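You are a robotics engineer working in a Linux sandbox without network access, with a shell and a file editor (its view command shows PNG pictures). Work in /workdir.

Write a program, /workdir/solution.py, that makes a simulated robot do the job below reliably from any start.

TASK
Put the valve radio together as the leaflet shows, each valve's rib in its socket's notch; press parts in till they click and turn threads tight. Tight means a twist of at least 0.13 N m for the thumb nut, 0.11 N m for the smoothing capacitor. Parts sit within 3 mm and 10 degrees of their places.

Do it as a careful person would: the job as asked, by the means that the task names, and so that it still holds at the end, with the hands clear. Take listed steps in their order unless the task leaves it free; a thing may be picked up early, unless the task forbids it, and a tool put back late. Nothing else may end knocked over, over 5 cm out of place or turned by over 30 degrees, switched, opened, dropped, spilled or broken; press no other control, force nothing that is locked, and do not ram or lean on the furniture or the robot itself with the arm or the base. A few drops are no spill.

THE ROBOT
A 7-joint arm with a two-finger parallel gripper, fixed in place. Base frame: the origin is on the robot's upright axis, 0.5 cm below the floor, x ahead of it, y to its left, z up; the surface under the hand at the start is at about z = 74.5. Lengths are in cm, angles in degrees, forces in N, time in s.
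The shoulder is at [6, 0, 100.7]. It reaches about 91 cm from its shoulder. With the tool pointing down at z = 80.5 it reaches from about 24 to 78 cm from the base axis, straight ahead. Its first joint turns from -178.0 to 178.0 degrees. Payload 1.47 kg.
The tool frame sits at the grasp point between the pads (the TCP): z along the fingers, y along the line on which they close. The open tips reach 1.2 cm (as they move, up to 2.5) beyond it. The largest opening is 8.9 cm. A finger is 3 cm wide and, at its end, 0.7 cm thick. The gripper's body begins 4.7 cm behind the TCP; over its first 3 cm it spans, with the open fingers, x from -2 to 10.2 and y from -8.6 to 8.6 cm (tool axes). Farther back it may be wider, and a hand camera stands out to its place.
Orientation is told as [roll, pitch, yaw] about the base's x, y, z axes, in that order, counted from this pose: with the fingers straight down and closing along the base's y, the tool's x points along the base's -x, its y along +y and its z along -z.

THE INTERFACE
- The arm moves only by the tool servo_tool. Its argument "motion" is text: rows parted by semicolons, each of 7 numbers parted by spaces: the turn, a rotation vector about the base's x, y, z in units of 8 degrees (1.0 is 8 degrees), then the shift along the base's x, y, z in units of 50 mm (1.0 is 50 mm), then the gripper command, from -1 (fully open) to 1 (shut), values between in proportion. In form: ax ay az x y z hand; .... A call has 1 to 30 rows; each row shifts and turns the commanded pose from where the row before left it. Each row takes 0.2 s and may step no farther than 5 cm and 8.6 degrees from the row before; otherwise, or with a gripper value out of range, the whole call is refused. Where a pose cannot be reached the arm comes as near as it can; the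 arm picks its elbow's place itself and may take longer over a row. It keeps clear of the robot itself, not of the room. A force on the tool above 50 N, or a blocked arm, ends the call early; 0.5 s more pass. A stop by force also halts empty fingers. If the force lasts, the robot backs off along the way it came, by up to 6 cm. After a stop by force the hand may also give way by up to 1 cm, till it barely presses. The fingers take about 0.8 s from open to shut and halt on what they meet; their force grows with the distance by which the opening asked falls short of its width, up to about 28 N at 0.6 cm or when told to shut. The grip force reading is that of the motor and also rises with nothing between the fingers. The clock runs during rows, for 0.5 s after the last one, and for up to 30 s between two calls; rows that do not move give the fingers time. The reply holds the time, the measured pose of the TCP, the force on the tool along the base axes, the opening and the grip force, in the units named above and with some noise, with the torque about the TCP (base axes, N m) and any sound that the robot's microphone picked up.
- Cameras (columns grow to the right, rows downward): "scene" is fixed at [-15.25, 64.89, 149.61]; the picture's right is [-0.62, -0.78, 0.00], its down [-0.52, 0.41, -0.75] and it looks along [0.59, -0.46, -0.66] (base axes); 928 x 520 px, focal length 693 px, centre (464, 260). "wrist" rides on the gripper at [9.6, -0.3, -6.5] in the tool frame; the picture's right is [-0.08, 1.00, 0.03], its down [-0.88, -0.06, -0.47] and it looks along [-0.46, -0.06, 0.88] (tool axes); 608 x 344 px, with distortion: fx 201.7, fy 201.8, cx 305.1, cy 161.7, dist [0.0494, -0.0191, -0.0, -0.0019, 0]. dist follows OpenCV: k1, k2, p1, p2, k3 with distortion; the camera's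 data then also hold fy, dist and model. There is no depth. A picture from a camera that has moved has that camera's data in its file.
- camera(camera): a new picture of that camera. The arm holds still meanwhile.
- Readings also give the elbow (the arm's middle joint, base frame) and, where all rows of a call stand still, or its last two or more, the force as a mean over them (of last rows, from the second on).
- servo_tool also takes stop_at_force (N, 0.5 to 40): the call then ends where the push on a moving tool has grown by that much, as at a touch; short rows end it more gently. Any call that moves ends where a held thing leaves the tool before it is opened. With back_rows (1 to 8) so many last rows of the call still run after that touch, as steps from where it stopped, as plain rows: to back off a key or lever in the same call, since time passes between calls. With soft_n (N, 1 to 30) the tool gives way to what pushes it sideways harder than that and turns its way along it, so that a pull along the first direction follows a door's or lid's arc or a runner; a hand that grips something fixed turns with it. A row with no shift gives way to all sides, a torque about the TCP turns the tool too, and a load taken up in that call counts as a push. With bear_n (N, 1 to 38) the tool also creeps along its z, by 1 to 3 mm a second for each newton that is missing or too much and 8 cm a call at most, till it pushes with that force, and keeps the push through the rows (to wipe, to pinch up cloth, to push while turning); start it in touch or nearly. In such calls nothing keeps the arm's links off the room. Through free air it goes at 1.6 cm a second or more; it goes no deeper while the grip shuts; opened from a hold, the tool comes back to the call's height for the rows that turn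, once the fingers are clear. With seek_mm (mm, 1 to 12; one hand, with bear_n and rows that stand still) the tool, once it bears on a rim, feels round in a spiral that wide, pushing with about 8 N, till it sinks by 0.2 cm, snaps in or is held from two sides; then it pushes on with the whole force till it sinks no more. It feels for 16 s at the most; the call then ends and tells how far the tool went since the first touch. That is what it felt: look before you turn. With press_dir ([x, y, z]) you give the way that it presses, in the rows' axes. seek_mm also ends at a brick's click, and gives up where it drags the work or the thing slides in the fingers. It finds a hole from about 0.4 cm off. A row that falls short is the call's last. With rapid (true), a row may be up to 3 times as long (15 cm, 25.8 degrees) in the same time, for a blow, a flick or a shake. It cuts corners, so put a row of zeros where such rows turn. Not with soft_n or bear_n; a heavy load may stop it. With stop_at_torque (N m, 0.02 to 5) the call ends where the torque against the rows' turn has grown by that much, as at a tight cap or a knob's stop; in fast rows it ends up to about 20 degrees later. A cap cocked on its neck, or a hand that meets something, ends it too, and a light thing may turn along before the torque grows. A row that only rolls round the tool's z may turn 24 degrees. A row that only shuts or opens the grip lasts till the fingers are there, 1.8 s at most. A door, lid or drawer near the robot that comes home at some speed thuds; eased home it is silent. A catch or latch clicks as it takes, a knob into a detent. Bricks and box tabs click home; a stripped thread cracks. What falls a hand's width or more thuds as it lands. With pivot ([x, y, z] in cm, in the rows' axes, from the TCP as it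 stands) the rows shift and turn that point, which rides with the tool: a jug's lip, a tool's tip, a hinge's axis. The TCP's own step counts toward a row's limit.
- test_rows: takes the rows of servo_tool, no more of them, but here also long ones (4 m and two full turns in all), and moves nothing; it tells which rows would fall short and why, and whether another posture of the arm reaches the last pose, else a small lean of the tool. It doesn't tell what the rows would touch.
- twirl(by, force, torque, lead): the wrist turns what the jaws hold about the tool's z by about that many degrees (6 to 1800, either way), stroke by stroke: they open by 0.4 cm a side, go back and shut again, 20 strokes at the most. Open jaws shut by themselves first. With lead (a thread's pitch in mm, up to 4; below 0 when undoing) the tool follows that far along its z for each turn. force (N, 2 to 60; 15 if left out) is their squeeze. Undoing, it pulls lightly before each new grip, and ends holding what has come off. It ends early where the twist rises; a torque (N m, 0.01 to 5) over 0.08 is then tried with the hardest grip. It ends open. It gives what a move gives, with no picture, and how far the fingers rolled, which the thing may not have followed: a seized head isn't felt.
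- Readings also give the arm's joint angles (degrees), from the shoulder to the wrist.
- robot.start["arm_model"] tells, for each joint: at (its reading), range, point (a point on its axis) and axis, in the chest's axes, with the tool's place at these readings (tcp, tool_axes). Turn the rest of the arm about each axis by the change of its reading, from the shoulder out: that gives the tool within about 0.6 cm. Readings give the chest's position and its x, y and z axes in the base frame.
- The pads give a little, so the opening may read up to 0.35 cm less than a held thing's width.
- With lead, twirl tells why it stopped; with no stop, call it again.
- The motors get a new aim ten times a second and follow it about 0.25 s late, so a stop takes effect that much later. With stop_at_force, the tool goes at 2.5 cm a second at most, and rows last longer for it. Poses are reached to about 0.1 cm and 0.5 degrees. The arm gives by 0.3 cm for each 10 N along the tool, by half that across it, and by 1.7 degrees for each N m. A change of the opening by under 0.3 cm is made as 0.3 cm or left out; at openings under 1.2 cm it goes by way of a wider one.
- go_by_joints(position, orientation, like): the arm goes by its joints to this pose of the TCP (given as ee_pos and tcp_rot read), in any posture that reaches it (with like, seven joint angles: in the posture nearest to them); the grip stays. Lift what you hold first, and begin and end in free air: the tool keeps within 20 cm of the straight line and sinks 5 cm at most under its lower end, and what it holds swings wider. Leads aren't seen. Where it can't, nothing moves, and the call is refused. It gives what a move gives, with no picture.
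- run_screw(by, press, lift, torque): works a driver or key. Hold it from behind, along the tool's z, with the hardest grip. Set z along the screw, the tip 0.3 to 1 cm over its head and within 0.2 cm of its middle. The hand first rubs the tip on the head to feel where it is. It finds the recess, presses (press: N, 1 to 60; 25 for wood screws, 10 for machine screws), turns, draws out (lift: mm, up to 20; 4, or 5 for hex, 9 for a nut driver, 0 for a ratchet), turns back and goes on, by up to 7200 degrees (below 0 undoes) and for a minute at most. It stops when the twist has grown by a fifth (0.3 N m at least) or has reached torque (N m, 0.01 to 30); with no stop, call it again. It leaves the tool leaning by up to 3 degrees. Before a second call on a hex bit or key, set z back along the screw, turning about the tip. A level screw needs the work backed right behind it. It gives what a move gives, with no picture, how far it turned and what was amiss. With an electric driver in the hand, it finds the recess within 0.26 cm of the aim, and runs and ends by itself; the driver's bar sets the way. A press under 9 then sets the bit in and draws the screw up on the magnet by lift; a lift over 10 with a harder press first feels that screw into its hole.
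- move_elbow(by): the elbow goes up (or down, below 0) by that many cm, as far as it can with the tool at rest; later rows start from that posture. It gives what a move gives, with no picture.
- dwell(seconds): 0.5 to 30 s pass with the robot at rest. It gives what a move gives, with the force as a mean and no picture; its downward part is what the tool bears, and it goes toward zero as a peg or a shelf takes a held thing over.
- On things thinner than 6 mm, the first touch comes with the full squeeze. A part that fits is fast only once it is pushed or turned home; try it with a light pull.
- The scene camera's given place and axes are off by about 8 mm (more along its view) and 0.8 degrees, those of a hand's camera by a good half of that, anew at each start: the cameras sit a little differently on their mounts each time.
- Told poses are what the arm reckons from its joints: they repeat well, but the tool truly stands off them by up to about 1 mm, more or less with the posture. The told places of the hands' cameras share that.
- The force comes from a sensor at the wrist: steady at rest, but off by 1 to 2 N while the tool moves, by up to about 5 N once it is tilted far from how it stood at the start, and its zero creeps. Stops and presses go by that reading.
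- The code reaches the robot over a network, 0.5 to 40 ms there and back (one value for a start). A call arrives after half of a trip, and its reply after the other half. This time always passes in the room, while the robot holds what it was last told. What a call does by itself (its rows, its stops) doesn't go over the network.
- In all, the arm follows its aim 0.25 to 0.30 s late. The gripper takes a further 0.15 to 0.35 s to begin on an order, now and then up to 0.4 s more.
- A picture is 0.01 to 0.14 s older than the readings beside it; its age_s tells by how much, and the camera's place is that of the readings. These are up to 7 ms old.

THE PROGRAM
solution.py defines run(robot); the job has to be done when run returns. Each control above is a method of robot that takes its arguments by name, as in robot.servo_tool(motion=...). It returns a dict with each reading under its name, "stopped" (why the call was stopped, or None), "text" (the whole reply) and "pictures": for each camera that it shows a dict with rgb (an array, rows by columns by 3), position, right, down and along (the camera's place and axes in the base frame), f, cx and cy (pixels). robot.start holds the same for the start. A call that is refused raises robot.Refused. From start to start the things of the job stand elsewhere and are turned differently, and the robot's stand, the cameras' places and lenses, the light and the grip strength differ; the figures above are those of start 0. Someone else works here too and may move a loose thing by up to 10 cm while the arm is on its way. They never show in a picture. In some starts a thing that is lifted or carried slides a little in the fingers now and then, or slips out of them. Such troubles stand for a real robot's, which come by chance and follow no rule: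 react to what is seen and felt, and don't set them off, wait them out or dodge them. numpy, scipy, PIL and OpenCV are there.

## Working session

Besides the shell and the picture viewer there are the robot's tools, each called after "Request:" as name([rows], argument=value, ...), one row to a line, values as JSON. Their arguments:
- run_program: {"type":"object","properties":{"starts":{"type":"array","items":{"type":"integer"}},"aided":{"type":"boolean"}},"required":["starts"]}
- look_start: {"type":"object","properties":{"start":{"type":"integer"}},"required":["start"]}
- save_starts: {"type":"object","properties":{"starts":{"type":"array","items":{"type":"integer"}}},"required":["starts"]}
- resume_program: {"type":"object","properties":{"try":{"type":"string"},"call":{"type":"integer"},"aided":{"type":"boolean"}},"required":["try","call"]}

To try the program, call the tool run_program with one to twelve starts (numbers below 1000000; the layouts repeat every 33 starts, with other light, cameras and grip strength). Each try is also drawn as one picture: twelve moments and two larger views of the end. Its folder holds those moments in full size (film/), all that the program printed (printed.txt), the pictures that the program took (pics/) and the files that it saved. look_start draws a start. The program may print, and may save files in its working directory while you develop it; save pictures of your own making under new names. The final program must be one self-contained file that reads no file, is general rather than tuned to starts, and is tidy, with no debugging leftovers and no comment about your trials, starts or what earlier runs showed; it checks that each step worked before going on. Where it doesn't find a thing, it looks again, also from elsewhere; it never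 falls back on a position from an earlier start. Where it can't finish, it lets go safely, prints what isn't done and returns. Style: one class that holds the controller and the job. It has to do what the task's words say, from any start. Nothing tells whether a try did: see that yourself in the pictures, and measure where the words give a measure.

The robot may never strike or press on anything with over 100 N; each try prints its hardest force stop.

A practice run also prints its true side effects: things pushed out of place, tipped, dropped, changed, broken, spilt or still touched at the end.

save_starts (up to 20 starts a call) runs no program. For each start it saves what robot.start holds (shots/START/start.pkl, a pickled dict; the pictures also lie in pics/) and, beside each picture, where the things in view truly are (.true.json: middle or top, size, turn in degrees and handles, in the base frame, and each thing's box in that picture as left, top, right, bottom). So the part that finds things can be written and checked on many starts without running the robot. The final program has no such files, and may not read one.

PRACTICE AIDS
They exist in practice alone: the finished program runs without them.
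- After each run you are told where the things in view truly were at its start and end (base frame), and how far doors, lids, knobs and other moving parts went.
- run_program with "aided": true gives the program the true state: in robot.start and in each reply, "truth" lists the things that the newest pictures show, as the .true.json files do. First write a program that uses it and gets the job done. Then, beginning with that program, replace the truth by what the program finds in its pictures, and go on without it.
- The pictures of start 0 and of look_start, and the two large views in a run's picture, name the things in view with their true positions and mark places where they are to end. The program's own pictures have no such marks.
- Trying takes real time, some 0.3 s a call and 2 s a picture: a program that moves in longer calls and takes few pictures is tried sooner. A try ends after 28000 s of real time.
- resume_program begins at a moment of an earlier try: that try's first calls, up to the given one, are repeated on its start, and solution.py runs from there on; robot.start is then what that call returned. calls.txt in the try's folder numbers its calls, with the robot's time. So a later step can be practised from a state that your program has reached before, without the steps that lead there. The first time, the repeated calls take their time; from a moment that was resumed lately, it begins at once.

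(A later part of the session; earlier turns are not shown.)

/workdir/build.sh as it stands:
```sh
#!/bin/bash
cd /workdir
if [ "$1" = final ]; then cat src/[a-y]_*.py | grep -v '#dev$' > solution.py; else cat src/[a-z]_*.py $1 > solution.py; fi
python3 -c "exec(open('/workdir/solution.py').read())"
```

View /workdir/v/m.png

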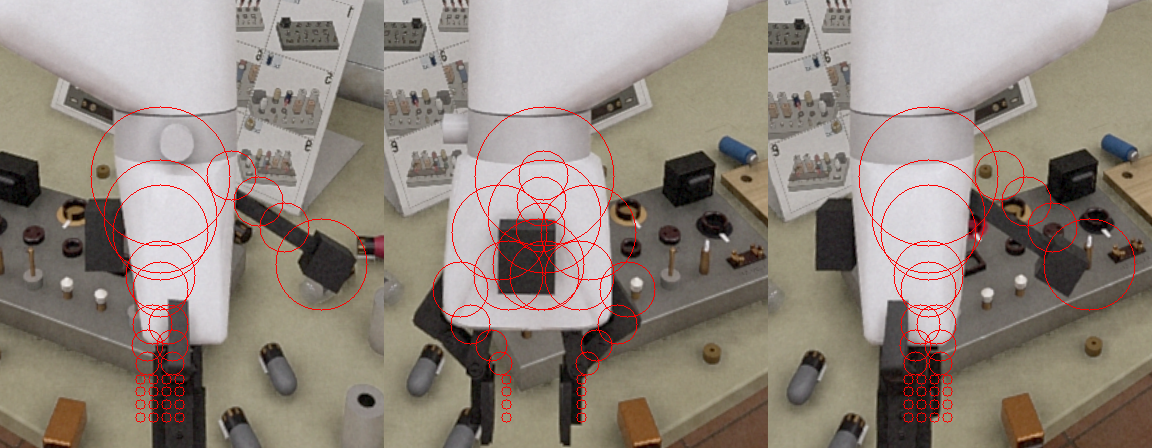

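```bash
cd /workdir && ./build.sh && wc -l src/*.py && cat src/a_geometry.py src/b_models.py
```

```text
   95 src/a_geometry.py
  196 src/b_models.py
  201 src/c_vision.py
  160 src/d_find.py
  112 src/e_arm.py
  268 src/f_motion.py
   77 src/g_survey.py
  136 src/h_parts.py
  310 src/i_handle.py
  129 src/y_job.py
   55 src/z_dev.py
 1739 total
"""Assembles the valve radio in the order of its leaflet.

Things are found by matching simple solid models to the hand camera's pictures.
A part that lies on its side is stood up first, then taken from above and mounted.
Lengths are in cm, angles in degrees, poses are 4 x 4 matrices in the base frame.
"""
import functools
import itertools
from types import SimpleNamespace as Record

import cv2
import numpy as np
from scipy import ndimage
from scipy.spatial.transform import Rotation

# ---------------------------------------------------------------- geometry

X, Y, Z = np.eye(3)
DOWN = np.diag([-1.0, 1.0, -1.0, 1.0])
inv = np.linalg.inv


def norm(v):
    return np.linalg.norm(v, axis=-1)


def unit(v):
    v = np.asarray(v, float)
    return v / np.maximum(norm(v), 1e-12)[..., None]


def wrap(angle):
    return (angle + 180) % 360 - 180


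def heading(v):
    return np.degrees(np.arctan2(v[..., 1], v[..., 0]))


def lean(v):
    """The angle between a unit vector and the upright."""
    return np.degrees(np.arccos(np.clip(v[..., 2], -1, 1)))


def shift(v):
    v = np.asarray(v, float)
    pose = np.tile(np.eye(4), v.shape[:-1] + (1, 1))
    pose[..., :3, 3] = v
    return pose


def turn(axis, angle=1.0):
    """The rotation(s) by the rotation vector axis * angle."""
    vec = np.asarray(axis, float) * np.asarray(angle, float)[..., None]
    pose = shift(0 * vec)
    matrices = Rotation.from_rotvec(vec.reshape(-1, 3), degrees=True).as_matrix()
    pose[..., :3, :3] = matrices.reshape(vec.shape + (3,))
    return pose


def grow(scale):
    return np.diag([scale, scale, scale, 1.0])


def apply(pose, points):
    return np.asarray(points) @ pose[:3, :3].T + pose[:3, 3]


def distance(a, b):
    return norm((a - b)[..., :3, 3])


def turn_between(a, b):
    """The rotation vector(s), in base axes, from pose a to pose b."""
    change = b[..., :3, :3] @ np.swapaxes(a[..., :3, :3], -1, -2)
    return Rotation.from_matrix(change).as_rotvec(degrees=True)


def turned(pose, axis, angle=1.0, about=None):
    """The pose turned round a base axis through a point (its own origin by default)."""
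    about = pose[..., :3, 3] if about is None else np.asarray(about)
    return shift(about) @ turn(axis, angle) @ shift(-about) @ pose


def blend(a, b, share):
    share = np.asarray(share, float)
    way = (b[..., :3, 3] - a[..., :3, 3]) * share[..., None]
    return shift(way) @ turned(a, turn_between(a, b), share)


def combos(*choices):
    """All combinations of the choices, as one array per choice."""
    return np.array(list(itertools.product(*choices)), float).T


# ---------------------------------------------------------------- models of the kit

# A colour's tones are logarithms: of its brightness, of red to green, and of yellow to blue.
TONE_MIX = np.float32([[1 / 3, 1, 0.5], [1 / 3, -1, 0.5], [1 / 3, 0, -1]])
# The range of each material's tones under white light. "mixed" marks what has no telling colour.
PAINTS = {
    "table": ((4.85, 5.55), (-0.03, 0.03), (-0.04, 0.04)),
    "deck": ((4.54, 5.34), (-0.04, 0.04), (-0.06, 0.06)),
    "black": ((3.10, 4.35), (-0.12, 0.25), (-0.25, 0.60)),
    "brown": ((3.10, 4.45), (-0.08, 0.40), (-0.20, 0.55)),
    "white": ((5.10, 5.70), (-0.06, 0.06), (-0.15, 0.07)),
    "slate": ((4.50, 5.20), (-0.08, 0.04), (-0.20, 0.00)),
    "grey": ((4.25, 5.10), (-0.10, 0.04), (-0.22, 0.00)),
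    "red": ((3.80, 5.00), (0.55, 1.40), (0.05, 1.15)),
    "gold": ((4.10, 5.35), (0.04, 0.36), (0.42, 1.65)),
    "brass": ((4.25, 5.55), (0.00, 0.38), (0.30, 1.45)),
    "copper": ((3.90, 5.45), (0.22, 0.78), (0.33, 1.35)),
    "blue": ((3.90, 5.40), (-0.75, -0.08), (-1.10, -0.25)),
    "green": ((3.60, 5.10), (-0.75, -0.12), (-0.15, 0.45)),
    "cream": ((5.05, 5.70), (-0.04, 0.09), (-0.03, 0.24)),
    "steel": ((4.75, 5.70), (-0.05, 0.05), (-0.15, 0.07)),
    "glass": ((4.50, 5.40), (-0.05, 0.05), (-0.08, 0.08)),
    "anode": ((4.10, 4.90), (-0.06, 0.06), (-0.12, 0.08)),
    "wood": ((4.55, 5.35), (0.05, 0.32), (0.17, 0.58)),
    "mixed": ((3.00, 5.60), (-1.00, 1.00), (-1.00, 1.00)),
}
PAINT = {name: number for number, name in enumerate(PAINTS)}
PALE = ("table", "cream", "steel", "anode", "mixed")
RANGES = np.float32(list(PAINTS.values()))
COLOURS = np.exp(RANGES.mean(2) @ inv(TONE_MIX)) - 20


def lathe(paint, *profile, at=(0, 0)):
    """A surface of revolution through points (radius, height)."""
    return [("cone", PAINT[paint], (*at, *a, *b)) for a, b in zip(profile, profile[1:])]


def rod(paint, radius, low, high, at=(0, 0)):
    return lathe(paint, (0, low), (radius, low), (radius, high), (0, high), at=at)


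def spot(paint, radius, height, at=(0, 0)):
    return lathe(paint, (radius, height + 0.015), (0, height + 0.015), at=at)


def brick(paint, length, width, low, high, at=(0, 0)):
    return [("box", PAINT[paint], (*at, (low + high) / 2, length / 2, width / 2, (high - low) / 2))]


def solid(pieces, spacing=0.2):
    """A model made of pieces, with sample points and tangents along its creases."""
    model = Record(spacing=spacing)
    for form in ("cone", "box"):
        chosen = [piece for piece in pieces if piece[0] == form]
        setattr(model, form, np.array([piece[2] for piece in chosen], float).reshape(-1, 6))
        setattr(model, form + "_paint", np.array([piece[1] for piece in chosen], int))
    points, tangents = [], []
    rims = np.concatenate([model.cone[:, :4], model.cone[:, [0, 1, 4, 5]]])
    for x, y, radius, z in np.unique(rims[rims[:, 2] > 0], axis=0):
        spin = turn(Z, np.linspace(0, 360, int(6.3 * radius / spacing) + 4, endpoint=False))
        points.append(spin[:, :3, 0] * radius + (x, y, z))
        tangents.append(spin[:, :3, 1])
    for box, axis, u, v in itertools.product(model.box, range(3), (-1, 1), (-1, 1)):
        along = np.linspace(-1, 1, int(2 * box[3 + axis] / spacing) + 2)[1:-1]
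        corner = np.roll(np.c_[along, 0 * along + u, 0 * along + v], axis, 1)
        points.append(box[:3] + corner * box[3:])
        tangents.append(0 * corner + np.eye(3)[axis])
    model.points, model.tangents = np.concatenate(points), np.concatenate(tangents)
    model.low, model.high = model.points.min(0), model.points.max(0)
    model.middle = (model.low + model.high) / 2
    model.cone[model.cone[:, 3] == model.cone[:, 5], 5] += 0.005
    return model


DECK = 4.0
SOCKETS = [("grey", (-14.6, 6.8)), ("grey", (-8.2, 6.8)), ("red", (-1.8, 6.8)),
           ("gold", (4.6, 6.8)), ("clear", (13.4, 0.0))]
FRAMES = [(-11.4, 0.5), (-5.0, 0.5)]
BOSS, SELECTOR, FUSE_CLIP = (1.4, 0.5), (7.0, 0.5), (13.5, -6.6)
POSTS = [(-15.6, -6.2), (7.6, -6.2)]
SPINDLES = [(-10.8, -6.2), (2.8, -6.2)]
LAMPS = [(-6.2, -6.2), (-1.8, -6.2)]
TRANSFORMER, DIAL = (13.8, 6.8), (-4.0, -6.2)
BLOCK_TOP, BLOCK_HOLES = 1.5, {"capacitor": (6.0, 2.2), "plug": (-0.2, -2.2)}


def chassis_model():
    pieces = brick("deck", 36, 20, 0, DECK)
    pieces += brick("black", 5.96, 3.34, DECK, 9.37, TRANSFORMER)
    pieces += brick("black", 3.4, 5.15, 5.05, 8.35, TRANSFORMER)
    for kind, (x, y) in SOCKETS:
        pieces += spot({"grey": "slate", "clear": "black"}.get(kind, kind), 2.4, DECK, (x, y))
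        pieces += lathe("brown", (1.68, DECK), (1.68, 5.16), (1.33, 5.1), (1.3, DECK), at=(x, y))
        pieces += brick("white", 0.47, 1.42, DECK, DECK + 0.03, (x, y - 2.39))
    for x, y in FRAMES:
        for side in (-1.275, 1.275):
            pieces += brick("brown", 3, 0.45, DECK, 4.82, (x, y + side))
            pieces += brick("brown", 0.45, 3, DECK, 4.82, (x + side, y))
    pieces += lathe("brown", (1.3, DECK), (1.3, 4.97), (0.84, 4.9), (0.85, DECK), at=BOSS)
    pieces += rod("brown", 1.38, DECK, 4.9, SELECTOR)
    pieces += brick("brown", 4.8, 1.8, DECK, 4.33, FUSE_CLIP)
    for side in (-1, 1):
        x, y = FUSE_CLIP
        pieces += brick("brass", 0.6, 1.2, 4.33, 4.8, (x + 1.38 * side, y))
        pieces += brick("brass", 0.22, 0.8, 4.33, 5.23, (x + 2.09 * side, y))
        for end in (-1.38, 1.38):
            pieces += brick("brass", 0.6, 0.26, 4.33, 5.25, (x + end, y + 0.71 * side))
    for post, spindle, lamp in zip(POSTS, SPINDLES, LAMPS):
        pieces += rod("brass", 0.585, DECK, 7.4, post) + rod("steel", 0.23, 7.4, 8.8, post)
        pieces += rod("steel", 1.1, DECK, 5.4, spindle) + rod("brass", 0.3, 5.4, 9.3, spindle)
        pieces += rod("brass", 0.59, DECK, 5, lamp) + rod("white", 0.63, 5.1, 6.15, lamp)
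    return solid(pieces, 0.55)


def valve_model(paint, *bulb):
    pieces = rod("black", 1.2, 0, 2.2) + lathe(paint, (1.2, 2.2), *bulb)
    if paint == "glass":
        pieces += spot("anode", 1.19, 2.2) + rod("mixed", 0.45, 2.2, 3.6)
        pieces += rod("anode", 0.76, 3.6, 6.3) + rod("mixed", 1.05, 6.3, 6.4)
    return solid(pieces)


def block_model():
    pieces = brick("wood", 17, 9.6, 0, BLOCK_TOP)
    pieces += spot("brown", 0.87, BLOCK_TOP, BLOCK_HOLES["capacitor"])
    pieces += spot("brown", 1.0, BLOCK_TOP, BLOCK_HOLES["plug"])
    for side in (-1.2, 1.2):
        pieces += brick("wood", 3.0, 0.6, BLOCK_TOP, 1.95, (-6.5, side))
    return solid(pieces, 0.4)


def dial_model():
    pieces = brick("brown", 26, 4.8, 0, 0.5) + brick("mixed", 12, 3.8, 0.4, 0.51)
    for x, _ in POSTS + SPINDLES:
        pieces += spot("black", 0.36, 0.5, (x - DIAL[0], 0))
    return solid(pieces, 0.4)


MODELS = {
    "block": block_model(),
    "dial": dial_model(),
    "chassis": chassis_model(),
    "leaflet": solid(brick("white", 46, 32, -0.5, 0.3, (0, 16)), 2),
    "grey": valve_model("grey", (1.28, 3.1), (1.33, 4.5), (1.1, 5.2), (0.55, 5.7), (0, 5.8)),
    "red": valve_model("red", (1.46, 3.1), (1.5, 5.5), (1.09, 6.43), (0.45, 6.77), (0, 6.8)),
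    "gold": valve_model("gold", (1.6, 3.27), (1.65, 6.3), (1.29, 7.15), (0.5, 7.55), (0, 7.6)),
    "clear": valve_model("glass", (1.7, 4.2), (1.8, 5.6), (1.25, 7.8), (0.8, 8.4), (0, 8.6)),
    "rib": solid(rod("black", 1.2, 0, 2.2) + brick("white", 0.4, 0.4, 0.02, 2.18, (0, -1.39))
                 + lathe("mixed", (1.2, 2.2), (1.65, 3.3), (1.65, 6), (0, 6)), 0.12),
    "shield": solid(rod("steel", 1.88, 0, 6.6) + spot("black", 0.89, 6.6)),
    "can": solid(brick("brown", 2, 2, 0, 0.8) + brick("copper", 2.92, 2.92, 0.82, 5.98)),
    "capacitor": solid(rod("steel", 0.8, 0, 0.9) + spot("steel", 1.2, 6.7)
                       + lathe("blue", (0, 0.9), (1.4, 0.9), (1.4, 6.5), (1.2, 6.7))),
    "plug": solid(rod("brass", 0.19, 0, 0.85, (-0.75, 0)) + rod("brass", 0.19, 0, 0.85, (0.75, 0))
                  + rod("green", 1.3, 0.85, 1.75) + brick("green", 2.15, 1.12, 1.75, 3.2), 0.15),
    "fuse": solid(rod("steel", 0.5, -1.85, -1) + lathe("white", (0.48, -1), (0.48, 1))
                  + rod("steel", 0.5, 1, 1.85), 0.15),
    "nut": solid(rod("brass", 0.98, 0, 1.2) + spot("black", 0.23, 1.2), 0.12),
    "knob": solid(lathe("cream", (0, 0), (1.4, 0), (1.4, 1.6), (1.15, 1.9), (0, 1.9))
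                  + spot("brass", 0.7, 1.9), 0.15),
}
VALVES = ("grey", "red", "gold", "clear")
# The leaflet's steps: a part's kind, and its place on the chassis.
STEPS = ([(kind, (*at, DECK)) for kind, at in SOCKETS]
         + [("shield", (*at, DECK)) for kind, at in SOCKETS if kind == "grey"]
         + [("can", (*at, DECK)) for at in FRAMES]
         + [("capacitor", (*BOSS, 4.05)), ("fuse", (*FUSE_CLIP, 5.3)), ("plug", (*SELECTOR, 4.05))]
         + [("dial", (*DIAL, 7.4))] + [("nut", (*at, 7.9)) for at in POSTS]
         + [("knob", (*at, 8.1)) for at in SPINDLES])
KIT = ["block"] + [kind for kind, _ in STEPS]
LARGE = ("block", "dial")
# The ways in which a part can rest, other than upright: its tilt and its roll about its own axis.
LYING = {"grey": [(89, 0)], "red": [(87, 0)], "gold": [(89, 0)], "clear": [(84, 0)],
         "can": [(90, 0)], "capacitor": [(90, 0)], "fuse": [(90, 0)],
         "plug": [(95, 0), (95, 45), (95, 90), (95, 135), (117, 0), (34, 0)]}
LEAST_GRADE = {"fuse": 0.25, "clear": 0.3}
# How each part is handled: its width between the pads, the height on it of a grip from the side,
# the height of the finger tips in a grip from above, how deep it goes into its seat, and the
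# least turn after which it fits its seat again.
HANDLING = {kind: Record(**dict(zip(("width", "side", "tips", "entry", "repeat"), figures)))
            for kind, *figures in [
                ("grey", 2.65, 3.9, 3.0, 1.16, 360), ("red", 3.0, 4.5, 3.6, 1.16, 360),
                ("gold", 3.3, 5.0, 4.3, 1.16, 360), ("clear", 3.6, 5.2, 4.6, 1.16, 360),
                ("shield", 3.77, 5.0, 4.4, 5.8, 20), ("can", 3.0, 4.4, 4.0, 0.82, 90),
                ("capacitor", 2.8, 5.0, 4.7, 0.92, 20), ("fuse", 3.7, 0.0, -0.05, 0.5, 180),
                ("plug", 2.6, 1.3, 1.95, 0.85, 180), ("dial", 4.8, 0.25, -0.3, 1.9, 360),
                ("nut", 1.9, 0.7, 0.25, 0.9, 20), ("knob", 2.8, 1.0, 0.4, 1.2, 20)]}
TIGHT = {"nut": 0.13, "capacitor": 0.11}


def resting(kind, tilt=0, roll=0):
    """A part's pose at rest, with its middle over the origin."""
    model, pose = MODELS[kind], turn(X, tilt) @ turn(Z, roll)
    return shift([*-apply(pose, model.middle)[:2], -apply(pose, model.points)[:, 2].min()]) @ pose
```

```bash
cd /workdir && cat src/e_arm.py src/f_motion.py
```

```text
# ---------------------------------------------------------------- the arm and its room

WIDEST = 8.9


def arm_of(start):
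    model, chest = start["arm_model"], shift(start["chest position"])
    chest[:3, :3] = np.transpose(start["chest axes"])
    tool = shift(model["tcp"])
    tool[:3, :3] = Rotation.from_matrix(np.transpose(model["tool_axes"])).as_matrix()
    return Record(at=np.array(model["at"]), range=np.array(model["range"]), tool=chest @ tool,
                  points=apply(chest, model["point"]), axes=unit(model["axis"] @ chest[:3, :3].T))


def forward(arm, joints):
    """The tool's poses, and the joints' points and axes, for rows of joint angles."""
    steps = shift(arm.points) @ turn(arm.axes, joints - arm.at) @ shift(-arm.points)
    links = np.stack(list(itertools.accumulate(steps.swapaxes(0, 1), np.matmul)), 1)
    points = (links[..., :3, :3] @ arm.points[..., None])[..., 0] + links[..., :3, 3]
    return links[:, -1] @ arm.tool, points, (links[..., :3, :3] @ arm.axes[..., None])[..., 0]


def inverse(arm, poses, joints=None):
    """Joint angles with a high elbow for the tool's poses, and which of them are reached."""
    if joints is None:
        wrist = poses[:, :3, 3] - 24.7 * poses[:, :3, 2] - arm.points[0]
        joints = np.tile([0, 0, 0, 110.0, 0, 70, 0], (len(poses), 1))
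        joints[:, 0] = heading(wrist)
        joints[:, 1] = np.clip((norm(wrist[:, :2]) - 42) * 1.3, -40, 45)
        joints[:, 3] -= joints[:, 1]
        rest = inv(forward(arm, joints)[0]) @ poses
        joints[:, 6] = heading(np.c_[rest[:, 0, 0] + rest[:, 1, 1], rest[:, 1, 0] - rest[:, 0, 1]])
    joints = np.broadcast_to(joints, (len(poses), 7))
    ease = np.array([1, 1, 0.15, 1, 1, 1, 1])
    for _ in range(22):
        reached, points, axes = forward(arm, joints)
        error = np.c_[(poses - reached)[:, :3, 3] / 30, np.radians(turn_between(reached, poses))]
        rates = np.concatenate([np.cross(axes, reached[:, None, :3, 3] - points) / 30, axes], 2)
        rates *= ease[:, None]
        effort = np.linalg.solve(rates.swapaxes(1, 2) @ rates + 1e-3 * np.eye(6), error[..., None])
        step = np.degrees(rates @ effort)[..., 0] * ease
        step /= np.maximum(1, np.abs(step).max(1, keepdims=True) / 20)
        joints = np.clip(joints + step, arm.range[:, 0] + 4, arm.range[:, 1] - 4)
    return joints, (norm(error) < 2e-3) & (joints[:, 3] > 32) & (np.abs(joints[:, 6]) < 164)


def strain(joints):
    """How awkward postures are: near a joint's stop, stretched, folded or with a straight wrist."""
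    elbow, twist, wrist, roll = joints[:, 3], np.abs(joints[:, 4]), joints[:, 5], np.abs(joints[:, 6])
    excess = [(50 - elbow) / 15, (elbow - 150) / 15, (twist - 110) / 30, (20 - wrist) / 30,
              (roll - 145) / 15]
    return np.clip(excess, 0, 2).sum(0)


def arm_balls(arm, joints):
    """Balls that cover the forearm and the wrist."""
    _, points, axes = forward(arm, joints)
    wrist, flange = points[:, 5], points[:, 6]
    balls = [(wrist - axes[:, 4] * back, 6.8) for back in (5, 11, 18, 26, 34)]
    balls += [(wrist + axes[:, 5] * side, 5.5) for side in (-4, 4)]
    balls += [(flange + axes[:, 6] * out, size) for out, size in ((-9.7, 5.5), (-5.7, 5), (-1.5, 4.6))]
    return np.stack([centre for centre, _ in balls], 1), np.array([size for _, size in balls])


def tip(width):
    """How far the finger tips reach beyond the TCP at an opening."""
    return np.sqrt(5.5 ** 2 - (width / 2 - 0.9) ** 2) - 3.0


def hand_balls(width, eye):
    """Balls (x, y, z, radius) in the tool's frame that cover the hand and its camera."""
    finger = [(x, 0.35, -z, 0.36) for x in (-1.2, -0.4, 0.4, 1.2) for z in (0.3, 1.1, 1.9, 2.7)]
    finger += [(x * side, *ball) for side in (-1, 1) for x, ball in
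               ((0.8, (0.7, -3.7, 0.75)), (0.8, (1.3, -4.8, 1.0)), (0.5, (2.6, -6.1, 1.3)))]
    half = [ball + (0, width / 2, tip(width), 0) for ball in np.array(finger)]
    half += [(0, 0.3 * width + 4, tip(width) - 8.3, 1.8), (0, 2.2, -6.8, 2.2), (0, 2.8, -9.5, 3)]
    case = eye + (0.6, 0, -1)
    middle = [(0, 0, -6.8, 2.2), (0, 0, -10.5, 3.6), (0, 0, -13, 4.4), (*case, 2.9)]
    middle += [(*(case + ((3.5, 0, -14) - case) * share), 1.6) for share in (0.35, 0.6, 0.85)]
    return np.concatenate([half, np.array(half) * (1, -1, 1, 1), middle])


def hand_model(width):
    """The fingers and the palm, a little too large, as they hide things from the camera."""
    pieces, end = brick("mixed", 5, 12, -14, -4.6), tip(width)
    for side in (-1, 1):
        pieces += brick("mixed", 3.4, 1.4, end - 3.2, end + 0.2, (0, side * (width / 2 + 0.55)))
        pieces += brick("mixed", 3.6, 2.4, end - 5, end - 2.8, (0, side * (width / 2 + 1.05)))
        pieces += brick("mixed", 3.6, 4.6, -9, end - 4.4, (0, side * (width / 2 + 1.9)))
    return solid(pieces, 1)


def box_gap(offsets, half):
    out = np.abs(offsets) - half
    return norm(np.maximum(out, 0)) + np.minimum(out.max(-1), 0)


def gap_to(model, points, sizes):
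    """The room between balls, given in a model's frame, and that model."""
    gaps = box_gap(points - model.middle, model.high - model.middle) - sizes
    near = gaps < 2.5
    if near.any():
        close = points[near][:, None]
        x, y, r0, z0, r1, z1 = model.cone[model.cone[:, 5] - model.cone[:, 3] > 0.05].T
        round_ = np.stack([np.hypot(close[..., 0] - x, close[..., 1] - y),
                           close[..., 2] - (z0 + z1) / 2], -1)
        pieces = np.c_[box_gap(close - model.box[:, :3], model.box[:, 3:]),
                       box_gap(round_, np.c_[np.maximum(r0, r1), (z1 - z0) / 2])]
        gaps[near] = np.minimum(pieces.min(1) - np.broadcast_to(sizes, near.shape)[near], 2.5)
    return gaps


# ---------------------------------------------------------------- the job

class RadioBuilder:
    """Holds the controller and the job. A step that goes wrong raises RuntimeError."""

    def __init__(self, robot):
        self.robot, self.state = robot, robot.start
        self.arm = arm_of(robot.start)
        self.shoulder = self.arm.points[0]
        self.lens = lens_of(robot.start["pictures"]["wrist"])
        self.eye_told = inv(self.tool) @ self.camera_pose(robot.start["pictures"]["wrist"])
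        self.eye_fix = np.eye(4)
        self.gain = np.ones(3, np.float32)
        self.palette = palette_of(COLOURS)
        self.table, self.scale, self.unknown_height = 74.5, 0.975, 30.0
        self.things, self.held, self.width = [], None, WIDEST
        self.aim, self.sounds = self.tool, ""

    # ---- readings

    @property
    def tool(self):
        pose = shift(self.state["ee_pos"])
        pose[:3, :3] = Rotation.from_euler("xyz", self.state["tcp_rot"], degrees=True).as_matrix()
        return pose @ DOWN

    @property
    def joints(self):
        return np.array(self.state["joint angles"], float)

    @property
    def eye(self):
        return self.eye_told @ self.eye_fix

    @staticmethod
    def camera_pose(data):
        pose = shift(data["position"])
        pose[:3, :3] = np.c_[data["right"], data["down"], data["along"]]
        return pose

    # ---- planning

    def room(self, points, sizes, ignore=(), slack=0.0):
        """The least room that rows of balls have; the table may be nearer by the slack."""
        gaps = points[..., 2] - sizes - self.table - self.unknown_height + slack
        low, high = points.min((0, 1)) - 10, points.max((0, 1)) + 10
        for thing in self.things:
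            model = MODELS[thing.kind]
            middle = apply(thing.pose, model.middle * self.scale)
            far = norm(middle - np.clip(middle, low, high)) > norm(model.high - model.middle)
            if not (far or thing is self.held or any(thing is other for other in ignore)):
                local = apply(inv(thing.pose @ grow(self.scale)), points)
                gaps = np.minimum(gaps, gap_to(model, local, sizes / self.scale) * self.scale)
        return gaps.min(1)

    def hand_room(self, poses, width=None, ignore=(), slack=0.0):
        """The room round the hand at poses; all but the fingers' ends are given some to spare."""
        balls = hand_balls(self.width if width is None else width, self.eye[:3, 3])
        points = balls[:, :3] @ poses[:, :3, :3].swapaxes(1, 2) + poses[:, None, :3, 3]
        sizes = balls[:, 3] + 0.3 * (balls[:, 3] > 1.2)
        column = norm(points[..., :2] - self.shoulder[:2]) - sizes
        column -= np.where(points[..., 2] > self.shoulder[2] - 12, 14, 8)
        return np.minimum(self.room(points, sizes, ignore, slack), column.min(1))

    def load_room(self, poses, slack):
        if self.held is None:
            return np.full(len(poses), np.inf)
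        points = MODELS[self.held.kind].points
        points = apply(self.held.grip, points[::len(points) // 70 + 1] * self.scale)
        points = points @ poses[:, :3, :3].swapaxes(1, 2) + poses[:, None, :3, 3]
        return self.room(points, 0.0, slack=slack)

    def arm_room(self, joints):
        return self.room(*arm_balls(self.arm, joints)) - 1.0

    def body_room(self, poses, joints, slack=0.0):
        return np.min([self.hand_room(poses, slack=slack), self.load_room(poses, slack),
                       self.arm_room(joints)], 0)

    def choose(self, poses, costs, room_of, need, wish=1.5, back=0.0, spare_roll=0.0):
        """The cheapest of the tool's poses that has room and is within reach, or None.

        The arm must also be able to draw back from it, and to roll on, by as much as is asked.
        """
        best, order = None, np.argsort(costs)
        for first in range(0, len(order), 150):
            batch = order[first:first + 150]
            if costs[batch[0]] >= (best.cost if best else np.inf):
                break
            room = room_of(poses[batch])
            batch, room = batch[room > need], room[room > need]
            if not len(batch):
                continue
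            joints, reached = inverse(self.arm, poses[batch])
            if back:
                reached &= inverse(self.arm, poses[batch] @ shift(-back * Z), joints)[1]
            reached &= (self.arm_room(joints) > 0.5) & (joints[:, 6] + spare_roll < 165)
            total = costs[batch] + strain(joints) + np.abs(joints - self.joints).max(1) / 300
            total += np.where(reached, 2 * np.clip((wish - room) / (wish - need), 0, 1) ** 2, np.inf)
            at = total.argmin()
            if total[at] < (best.cost if best else np.inf):
                best = Record(index=batch[at], pose=poses[batch[at]], joints=joints[at], cost=total[at])
        return best

    # ---- moving

    def command(self, control, **arguments):
        """Runs one of the robot's controls; tells why it was stopped, if it was."""
        try:
            self.state = getattr(self.robot, control)(**arguments)
        except self.robot.Refused as refusal:
            raise RuntimeError(f"{control} was refused: {refusal}") from refusal
        self.aim = self.tool
        self.sounds += str(self.state.get("heard") or "")
        return self.state["stopped"]

    def run_rows(self, rows, jaw=None, **options):
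        """Sends rows of turn (degrees) and shift (cm); tells why they stopped, if they did."""
        jaw = (1.0 if self.held else 1 - 2 * self.width / WIDEST) if jaw is None else jaw
        aim = self.aim
        for first in range(0, len(rows), 30):
            text = "; ".join(" ".join(f"{value:.5f}" for value in (*row[:3] / 8, *row[3:] / 5, jaw))
                             for row in rows[first:first + 30])
            if self.command("servo_tool", motion=text, **options):
                return self.state["stopped"]
        for row in rows:
            aim = shift(row[3:]) @ turned(aim, row[:3])
        # Rows count from the commanded pose, round which the readings scatter.
        if distance(aim, self.tool) < 0.2 and norm(turn_between(aim, self.tool)) < 1:
            self.aim = blend(aim, self.tool, 0.3)
        return None

    def stay(self, count=1, **options):
        return self.run_rows([np.zeros(6)] * count, **options)

    def rows_through(self, goals, step=4.0, swing=8.0):
        rows = []
        for a, b in zip([self.aim] + goals, goals):
            whole = np.r_[turn_between(a, b), (b - a)[:3, 3]]
            count = int(max(norm(whole[:3]) / swing, norm(whole[3:]) / step)) + 1
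            rows += [whole / count] * count
        return rows

    def glide(self, *goals, step=4.0, swing=8.0, **options):
        """Moves in straight lines through free air."""
        if self.run_rows(self.rows_through(list(goals), step, swing), **options):
            raise RuntimeError(f"a move was stopped: {self.state['stopped']}")

    def way_is_free(self, legs):
        """Whether legs of joint angles have room, and keep over loose things away from the ends."""
        joints = np.concatenate(legs)
        poses = forward(self.arm, joints)[0]
        room = self.body_room(poses, joints)
        need = np.min([room[end] - 0.25 + distance(poses, poses[end]) / 12 for end in (0, -1)], 0)
        abroad = np.min([norm((poses - poses[end])[:, :2, 3]) for end in (0, -1)], 0) > 9
        if abroad.any() and self.body_room(poses[abroad], joints[abroad], -7).min() < 0:
            return False
        return np.all(room > np.minimum(need, 1.8))

    def can_glide(self, goals, joints):
        """Whether straight lines through the goals have room and end in about that posture."""
        poses = np.concatenate([blend(a, b, np.linspace(0, 1, 12))
                                for a, b in zip([self.tool] + goals, goals)])
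        along, reached = inverse(self.arm, poses, np.linspace(self.joints, joints, len(poses)))
        smooth = reached[2:].all() and np.abs(np.diff(along, axis=0)).max() < 14
        return smooth and self.way_is_free([along])

    def raised(self, pose, height):
        """The pose lifted till the hand and its load are that high over the table."""
        lowest = (apply(pose, hand_balls(self.width, self.eye[:3, 3])[:, :3])[:, 2] - 1.5).min()
        if self.held:
            points = apply(pose @ self.held.grip, MODELS[self.held.kind].points * self.scale)
            lowest = min(lowest, points[:, 2].min())
        rise = max(0.0, self.table + height - lowest)
        out = (pose[:3, 3] - 24.7 * pose[:3, 2] - self.shoulder) * (1, 1, 0)
        return shift(rise * (Z - 0.3 * (norm(out) > 62) * unit(out))) @ pose

    def lifts(self, pose, joints):
        """Postures, from low to high, by way of which the arm can come to a pose or leave it."""
        poses = np.array([self.raised(pose, height) for height in (9, 14, 20, 28)])
        postures, reached = inverse(self.arm, poses, joints)
        reared = [joints - (0, angle, 0, 0, 0, 0, 0) for angle in (10, 22, 40)]
        return [joints, *postures[reached], *reared, np.r_[joints[0], 0, 0, 95, joints[4:]]]

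    def swing(self, a, b):
        """Goes from one posture to another, in parts if the tool would swing wide or sag."""
        poses = forward(self.arm, np.linspace(a, b, 9))[0]
        places = poses[:, :3, 3]
        if (norm(places - np.linspace(places[0], places[-1], 9)).max() > 13
                or places[:, 2].min() < places[[0, -1], 2].min() - 3):
            self.swing(a, (a + b) / 2)
            self.swing((a + b) / 2, b)
        elif np.abs(a - b).max() > 0.5:
            angles = Rotation.from_matrix((poses[-1] @ DOWN)[:3, :3]).as_euler("xyz", degrees=True)
            if self.command("go_by_joints", position=places[-1].tolist(),
                            orientation=angles.tolist(), like=b.tolist()):
                raise RuntimeError(f"a move was stopped: {self.state['stopped']}")
            if np.abs(self.joints - b).max() > 15: log("POSTURE", b, self.joints)  #dev

    def travel(self, goal, joints):
        """Takes the tool to a pose in free air, in about that posture: straight or over everything."""
        joints = inverse(self.arm, goal[None], joints)[0][0]
        if np.abs(joints - self.joints).max() < 75:
            for height in (0, 9, 15):
                goals = [self.raised(self.tool, height), self.raised(goal, height), goal]
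                if self.can_glide(goals, joints):
                    return self.glide(*goals[0 if height else 2:])
        routes = np.array([(self.joints, a, b, joints) for a, b in itertools.product(
            self.lifts(self.tool, self.joints), self.lifts(goal, joints))])
        for route in routes[np.argsort(norm(np.diff(routes, axis=1)).sum(1))]:
            legs = list(zip(route, route[1:]))
            if self.way_is_free([np.linspace(a, b, int(norm(a - b) / 4) + 2) for a, b in legs]):
                for a, b in legs:
                    self.swing(a, b)
                return None
        raise RuntimeError("no free way for the arm")

    # ---- looking

    def snap(self):
        """A picture of the hand camera, with a mask of what the fingers leave open."""
        data = self.robot.camera(camera="wrist")["pictures"]["wrist"]
        picture = Record(lens=self.lens, rgb=data["rgb"], told=self.camera_pose(data),
                         hand=hand_model(self.state["opening"]))
        return self.develop(picture)

    def develop(self, picture):
        """Applies the camera's mount and colour cast, and notes how high what hides the table is."""
        picture.pose, picture.image = picture.told @ self.eye_fix, picture.rgb * self.gain
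        scene = [(picture.hand, inv(self.eye))] + [self.shown(picture, thing) for thing in self.things
                                                   if thing.kind in ("chassis", "leaflet")]
        rays = self.lens.rays.reshape(-1, 3)
        depth, _, owner = cast(scene, rays)
        heights = apply(picture.pose, rays * np.minimum(depth, 999)[:, None])[:, 2]
        cover = np.float32(np.select([owner < 0, owner == 0], [0, 9999], heights))
        cover = cv2.resize(cover.reshape(self.lens.rays.shape[:2]), self.lens.size)
        picture.cover = np.pad(cover[2:-2, 2:-2], 2, constant_values=9999)
        return picture

    def shown(self, picture, thing):
        return MODELS[thing.kind], inv(picture.pose) @ thing.pose @ grow(self.scale)

    def look_at(self, target, away, bearing=0.0, slant=0.0, spin=None):
        """Takes a picture from about that distance, bearing and slant off the upright."""
        more, swerve, tilt, roll = combos((0, 3, 7, 12), (0, -18, 18, -36, 36),
                                          (0, -18, 18, -36, 36), range(0, 360, 30))
        cameras = (shift(target) @ turn(Z, bearing) @ turn(Y, slant + tilt) @ turn(X, swerve)
                   @ shift((away + more)[:, None] * Z) @ turn(Z, roll) @ DOWN @ turn(X, -5))
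        poses = cameras @ inv(self.eye)
        costs = more / 5 + np.hypot(swerve, tilt) / 20 + (lean(-poses[:, :3, 2]) / 60) ** 2
        if spin is not None:
            costs += np.abs(wrap(heading(poses[:, :3, 0]) - spin)) / 60
        choice = self.choose(poses, costs, self.hand_room, 1.5, 2.4)
        if choice is None:
            raise RuntimeError("no place to look from")
        self.travel(choice.pose, choice.joints)
        self.stay()
        return self.snap()

    def around(self, picture, thing):
        """What may hide a thing in a picture, or lie behind it."""
        others = [other for other in self.things if other is not thing and other is not self.held
                  and norm((other.pose - thing.pose)[:3, 3]) < 32]
        scene = [self.shown(picture, other) for other in others]
        if self.held and self.held is not thing:
            scene.append((MODELS[self.held.kind], inv(self.eye) @ self.held.grip @ grow(self.scale)))
        return scene + [(picture.hand, inv(self.eye))]
```

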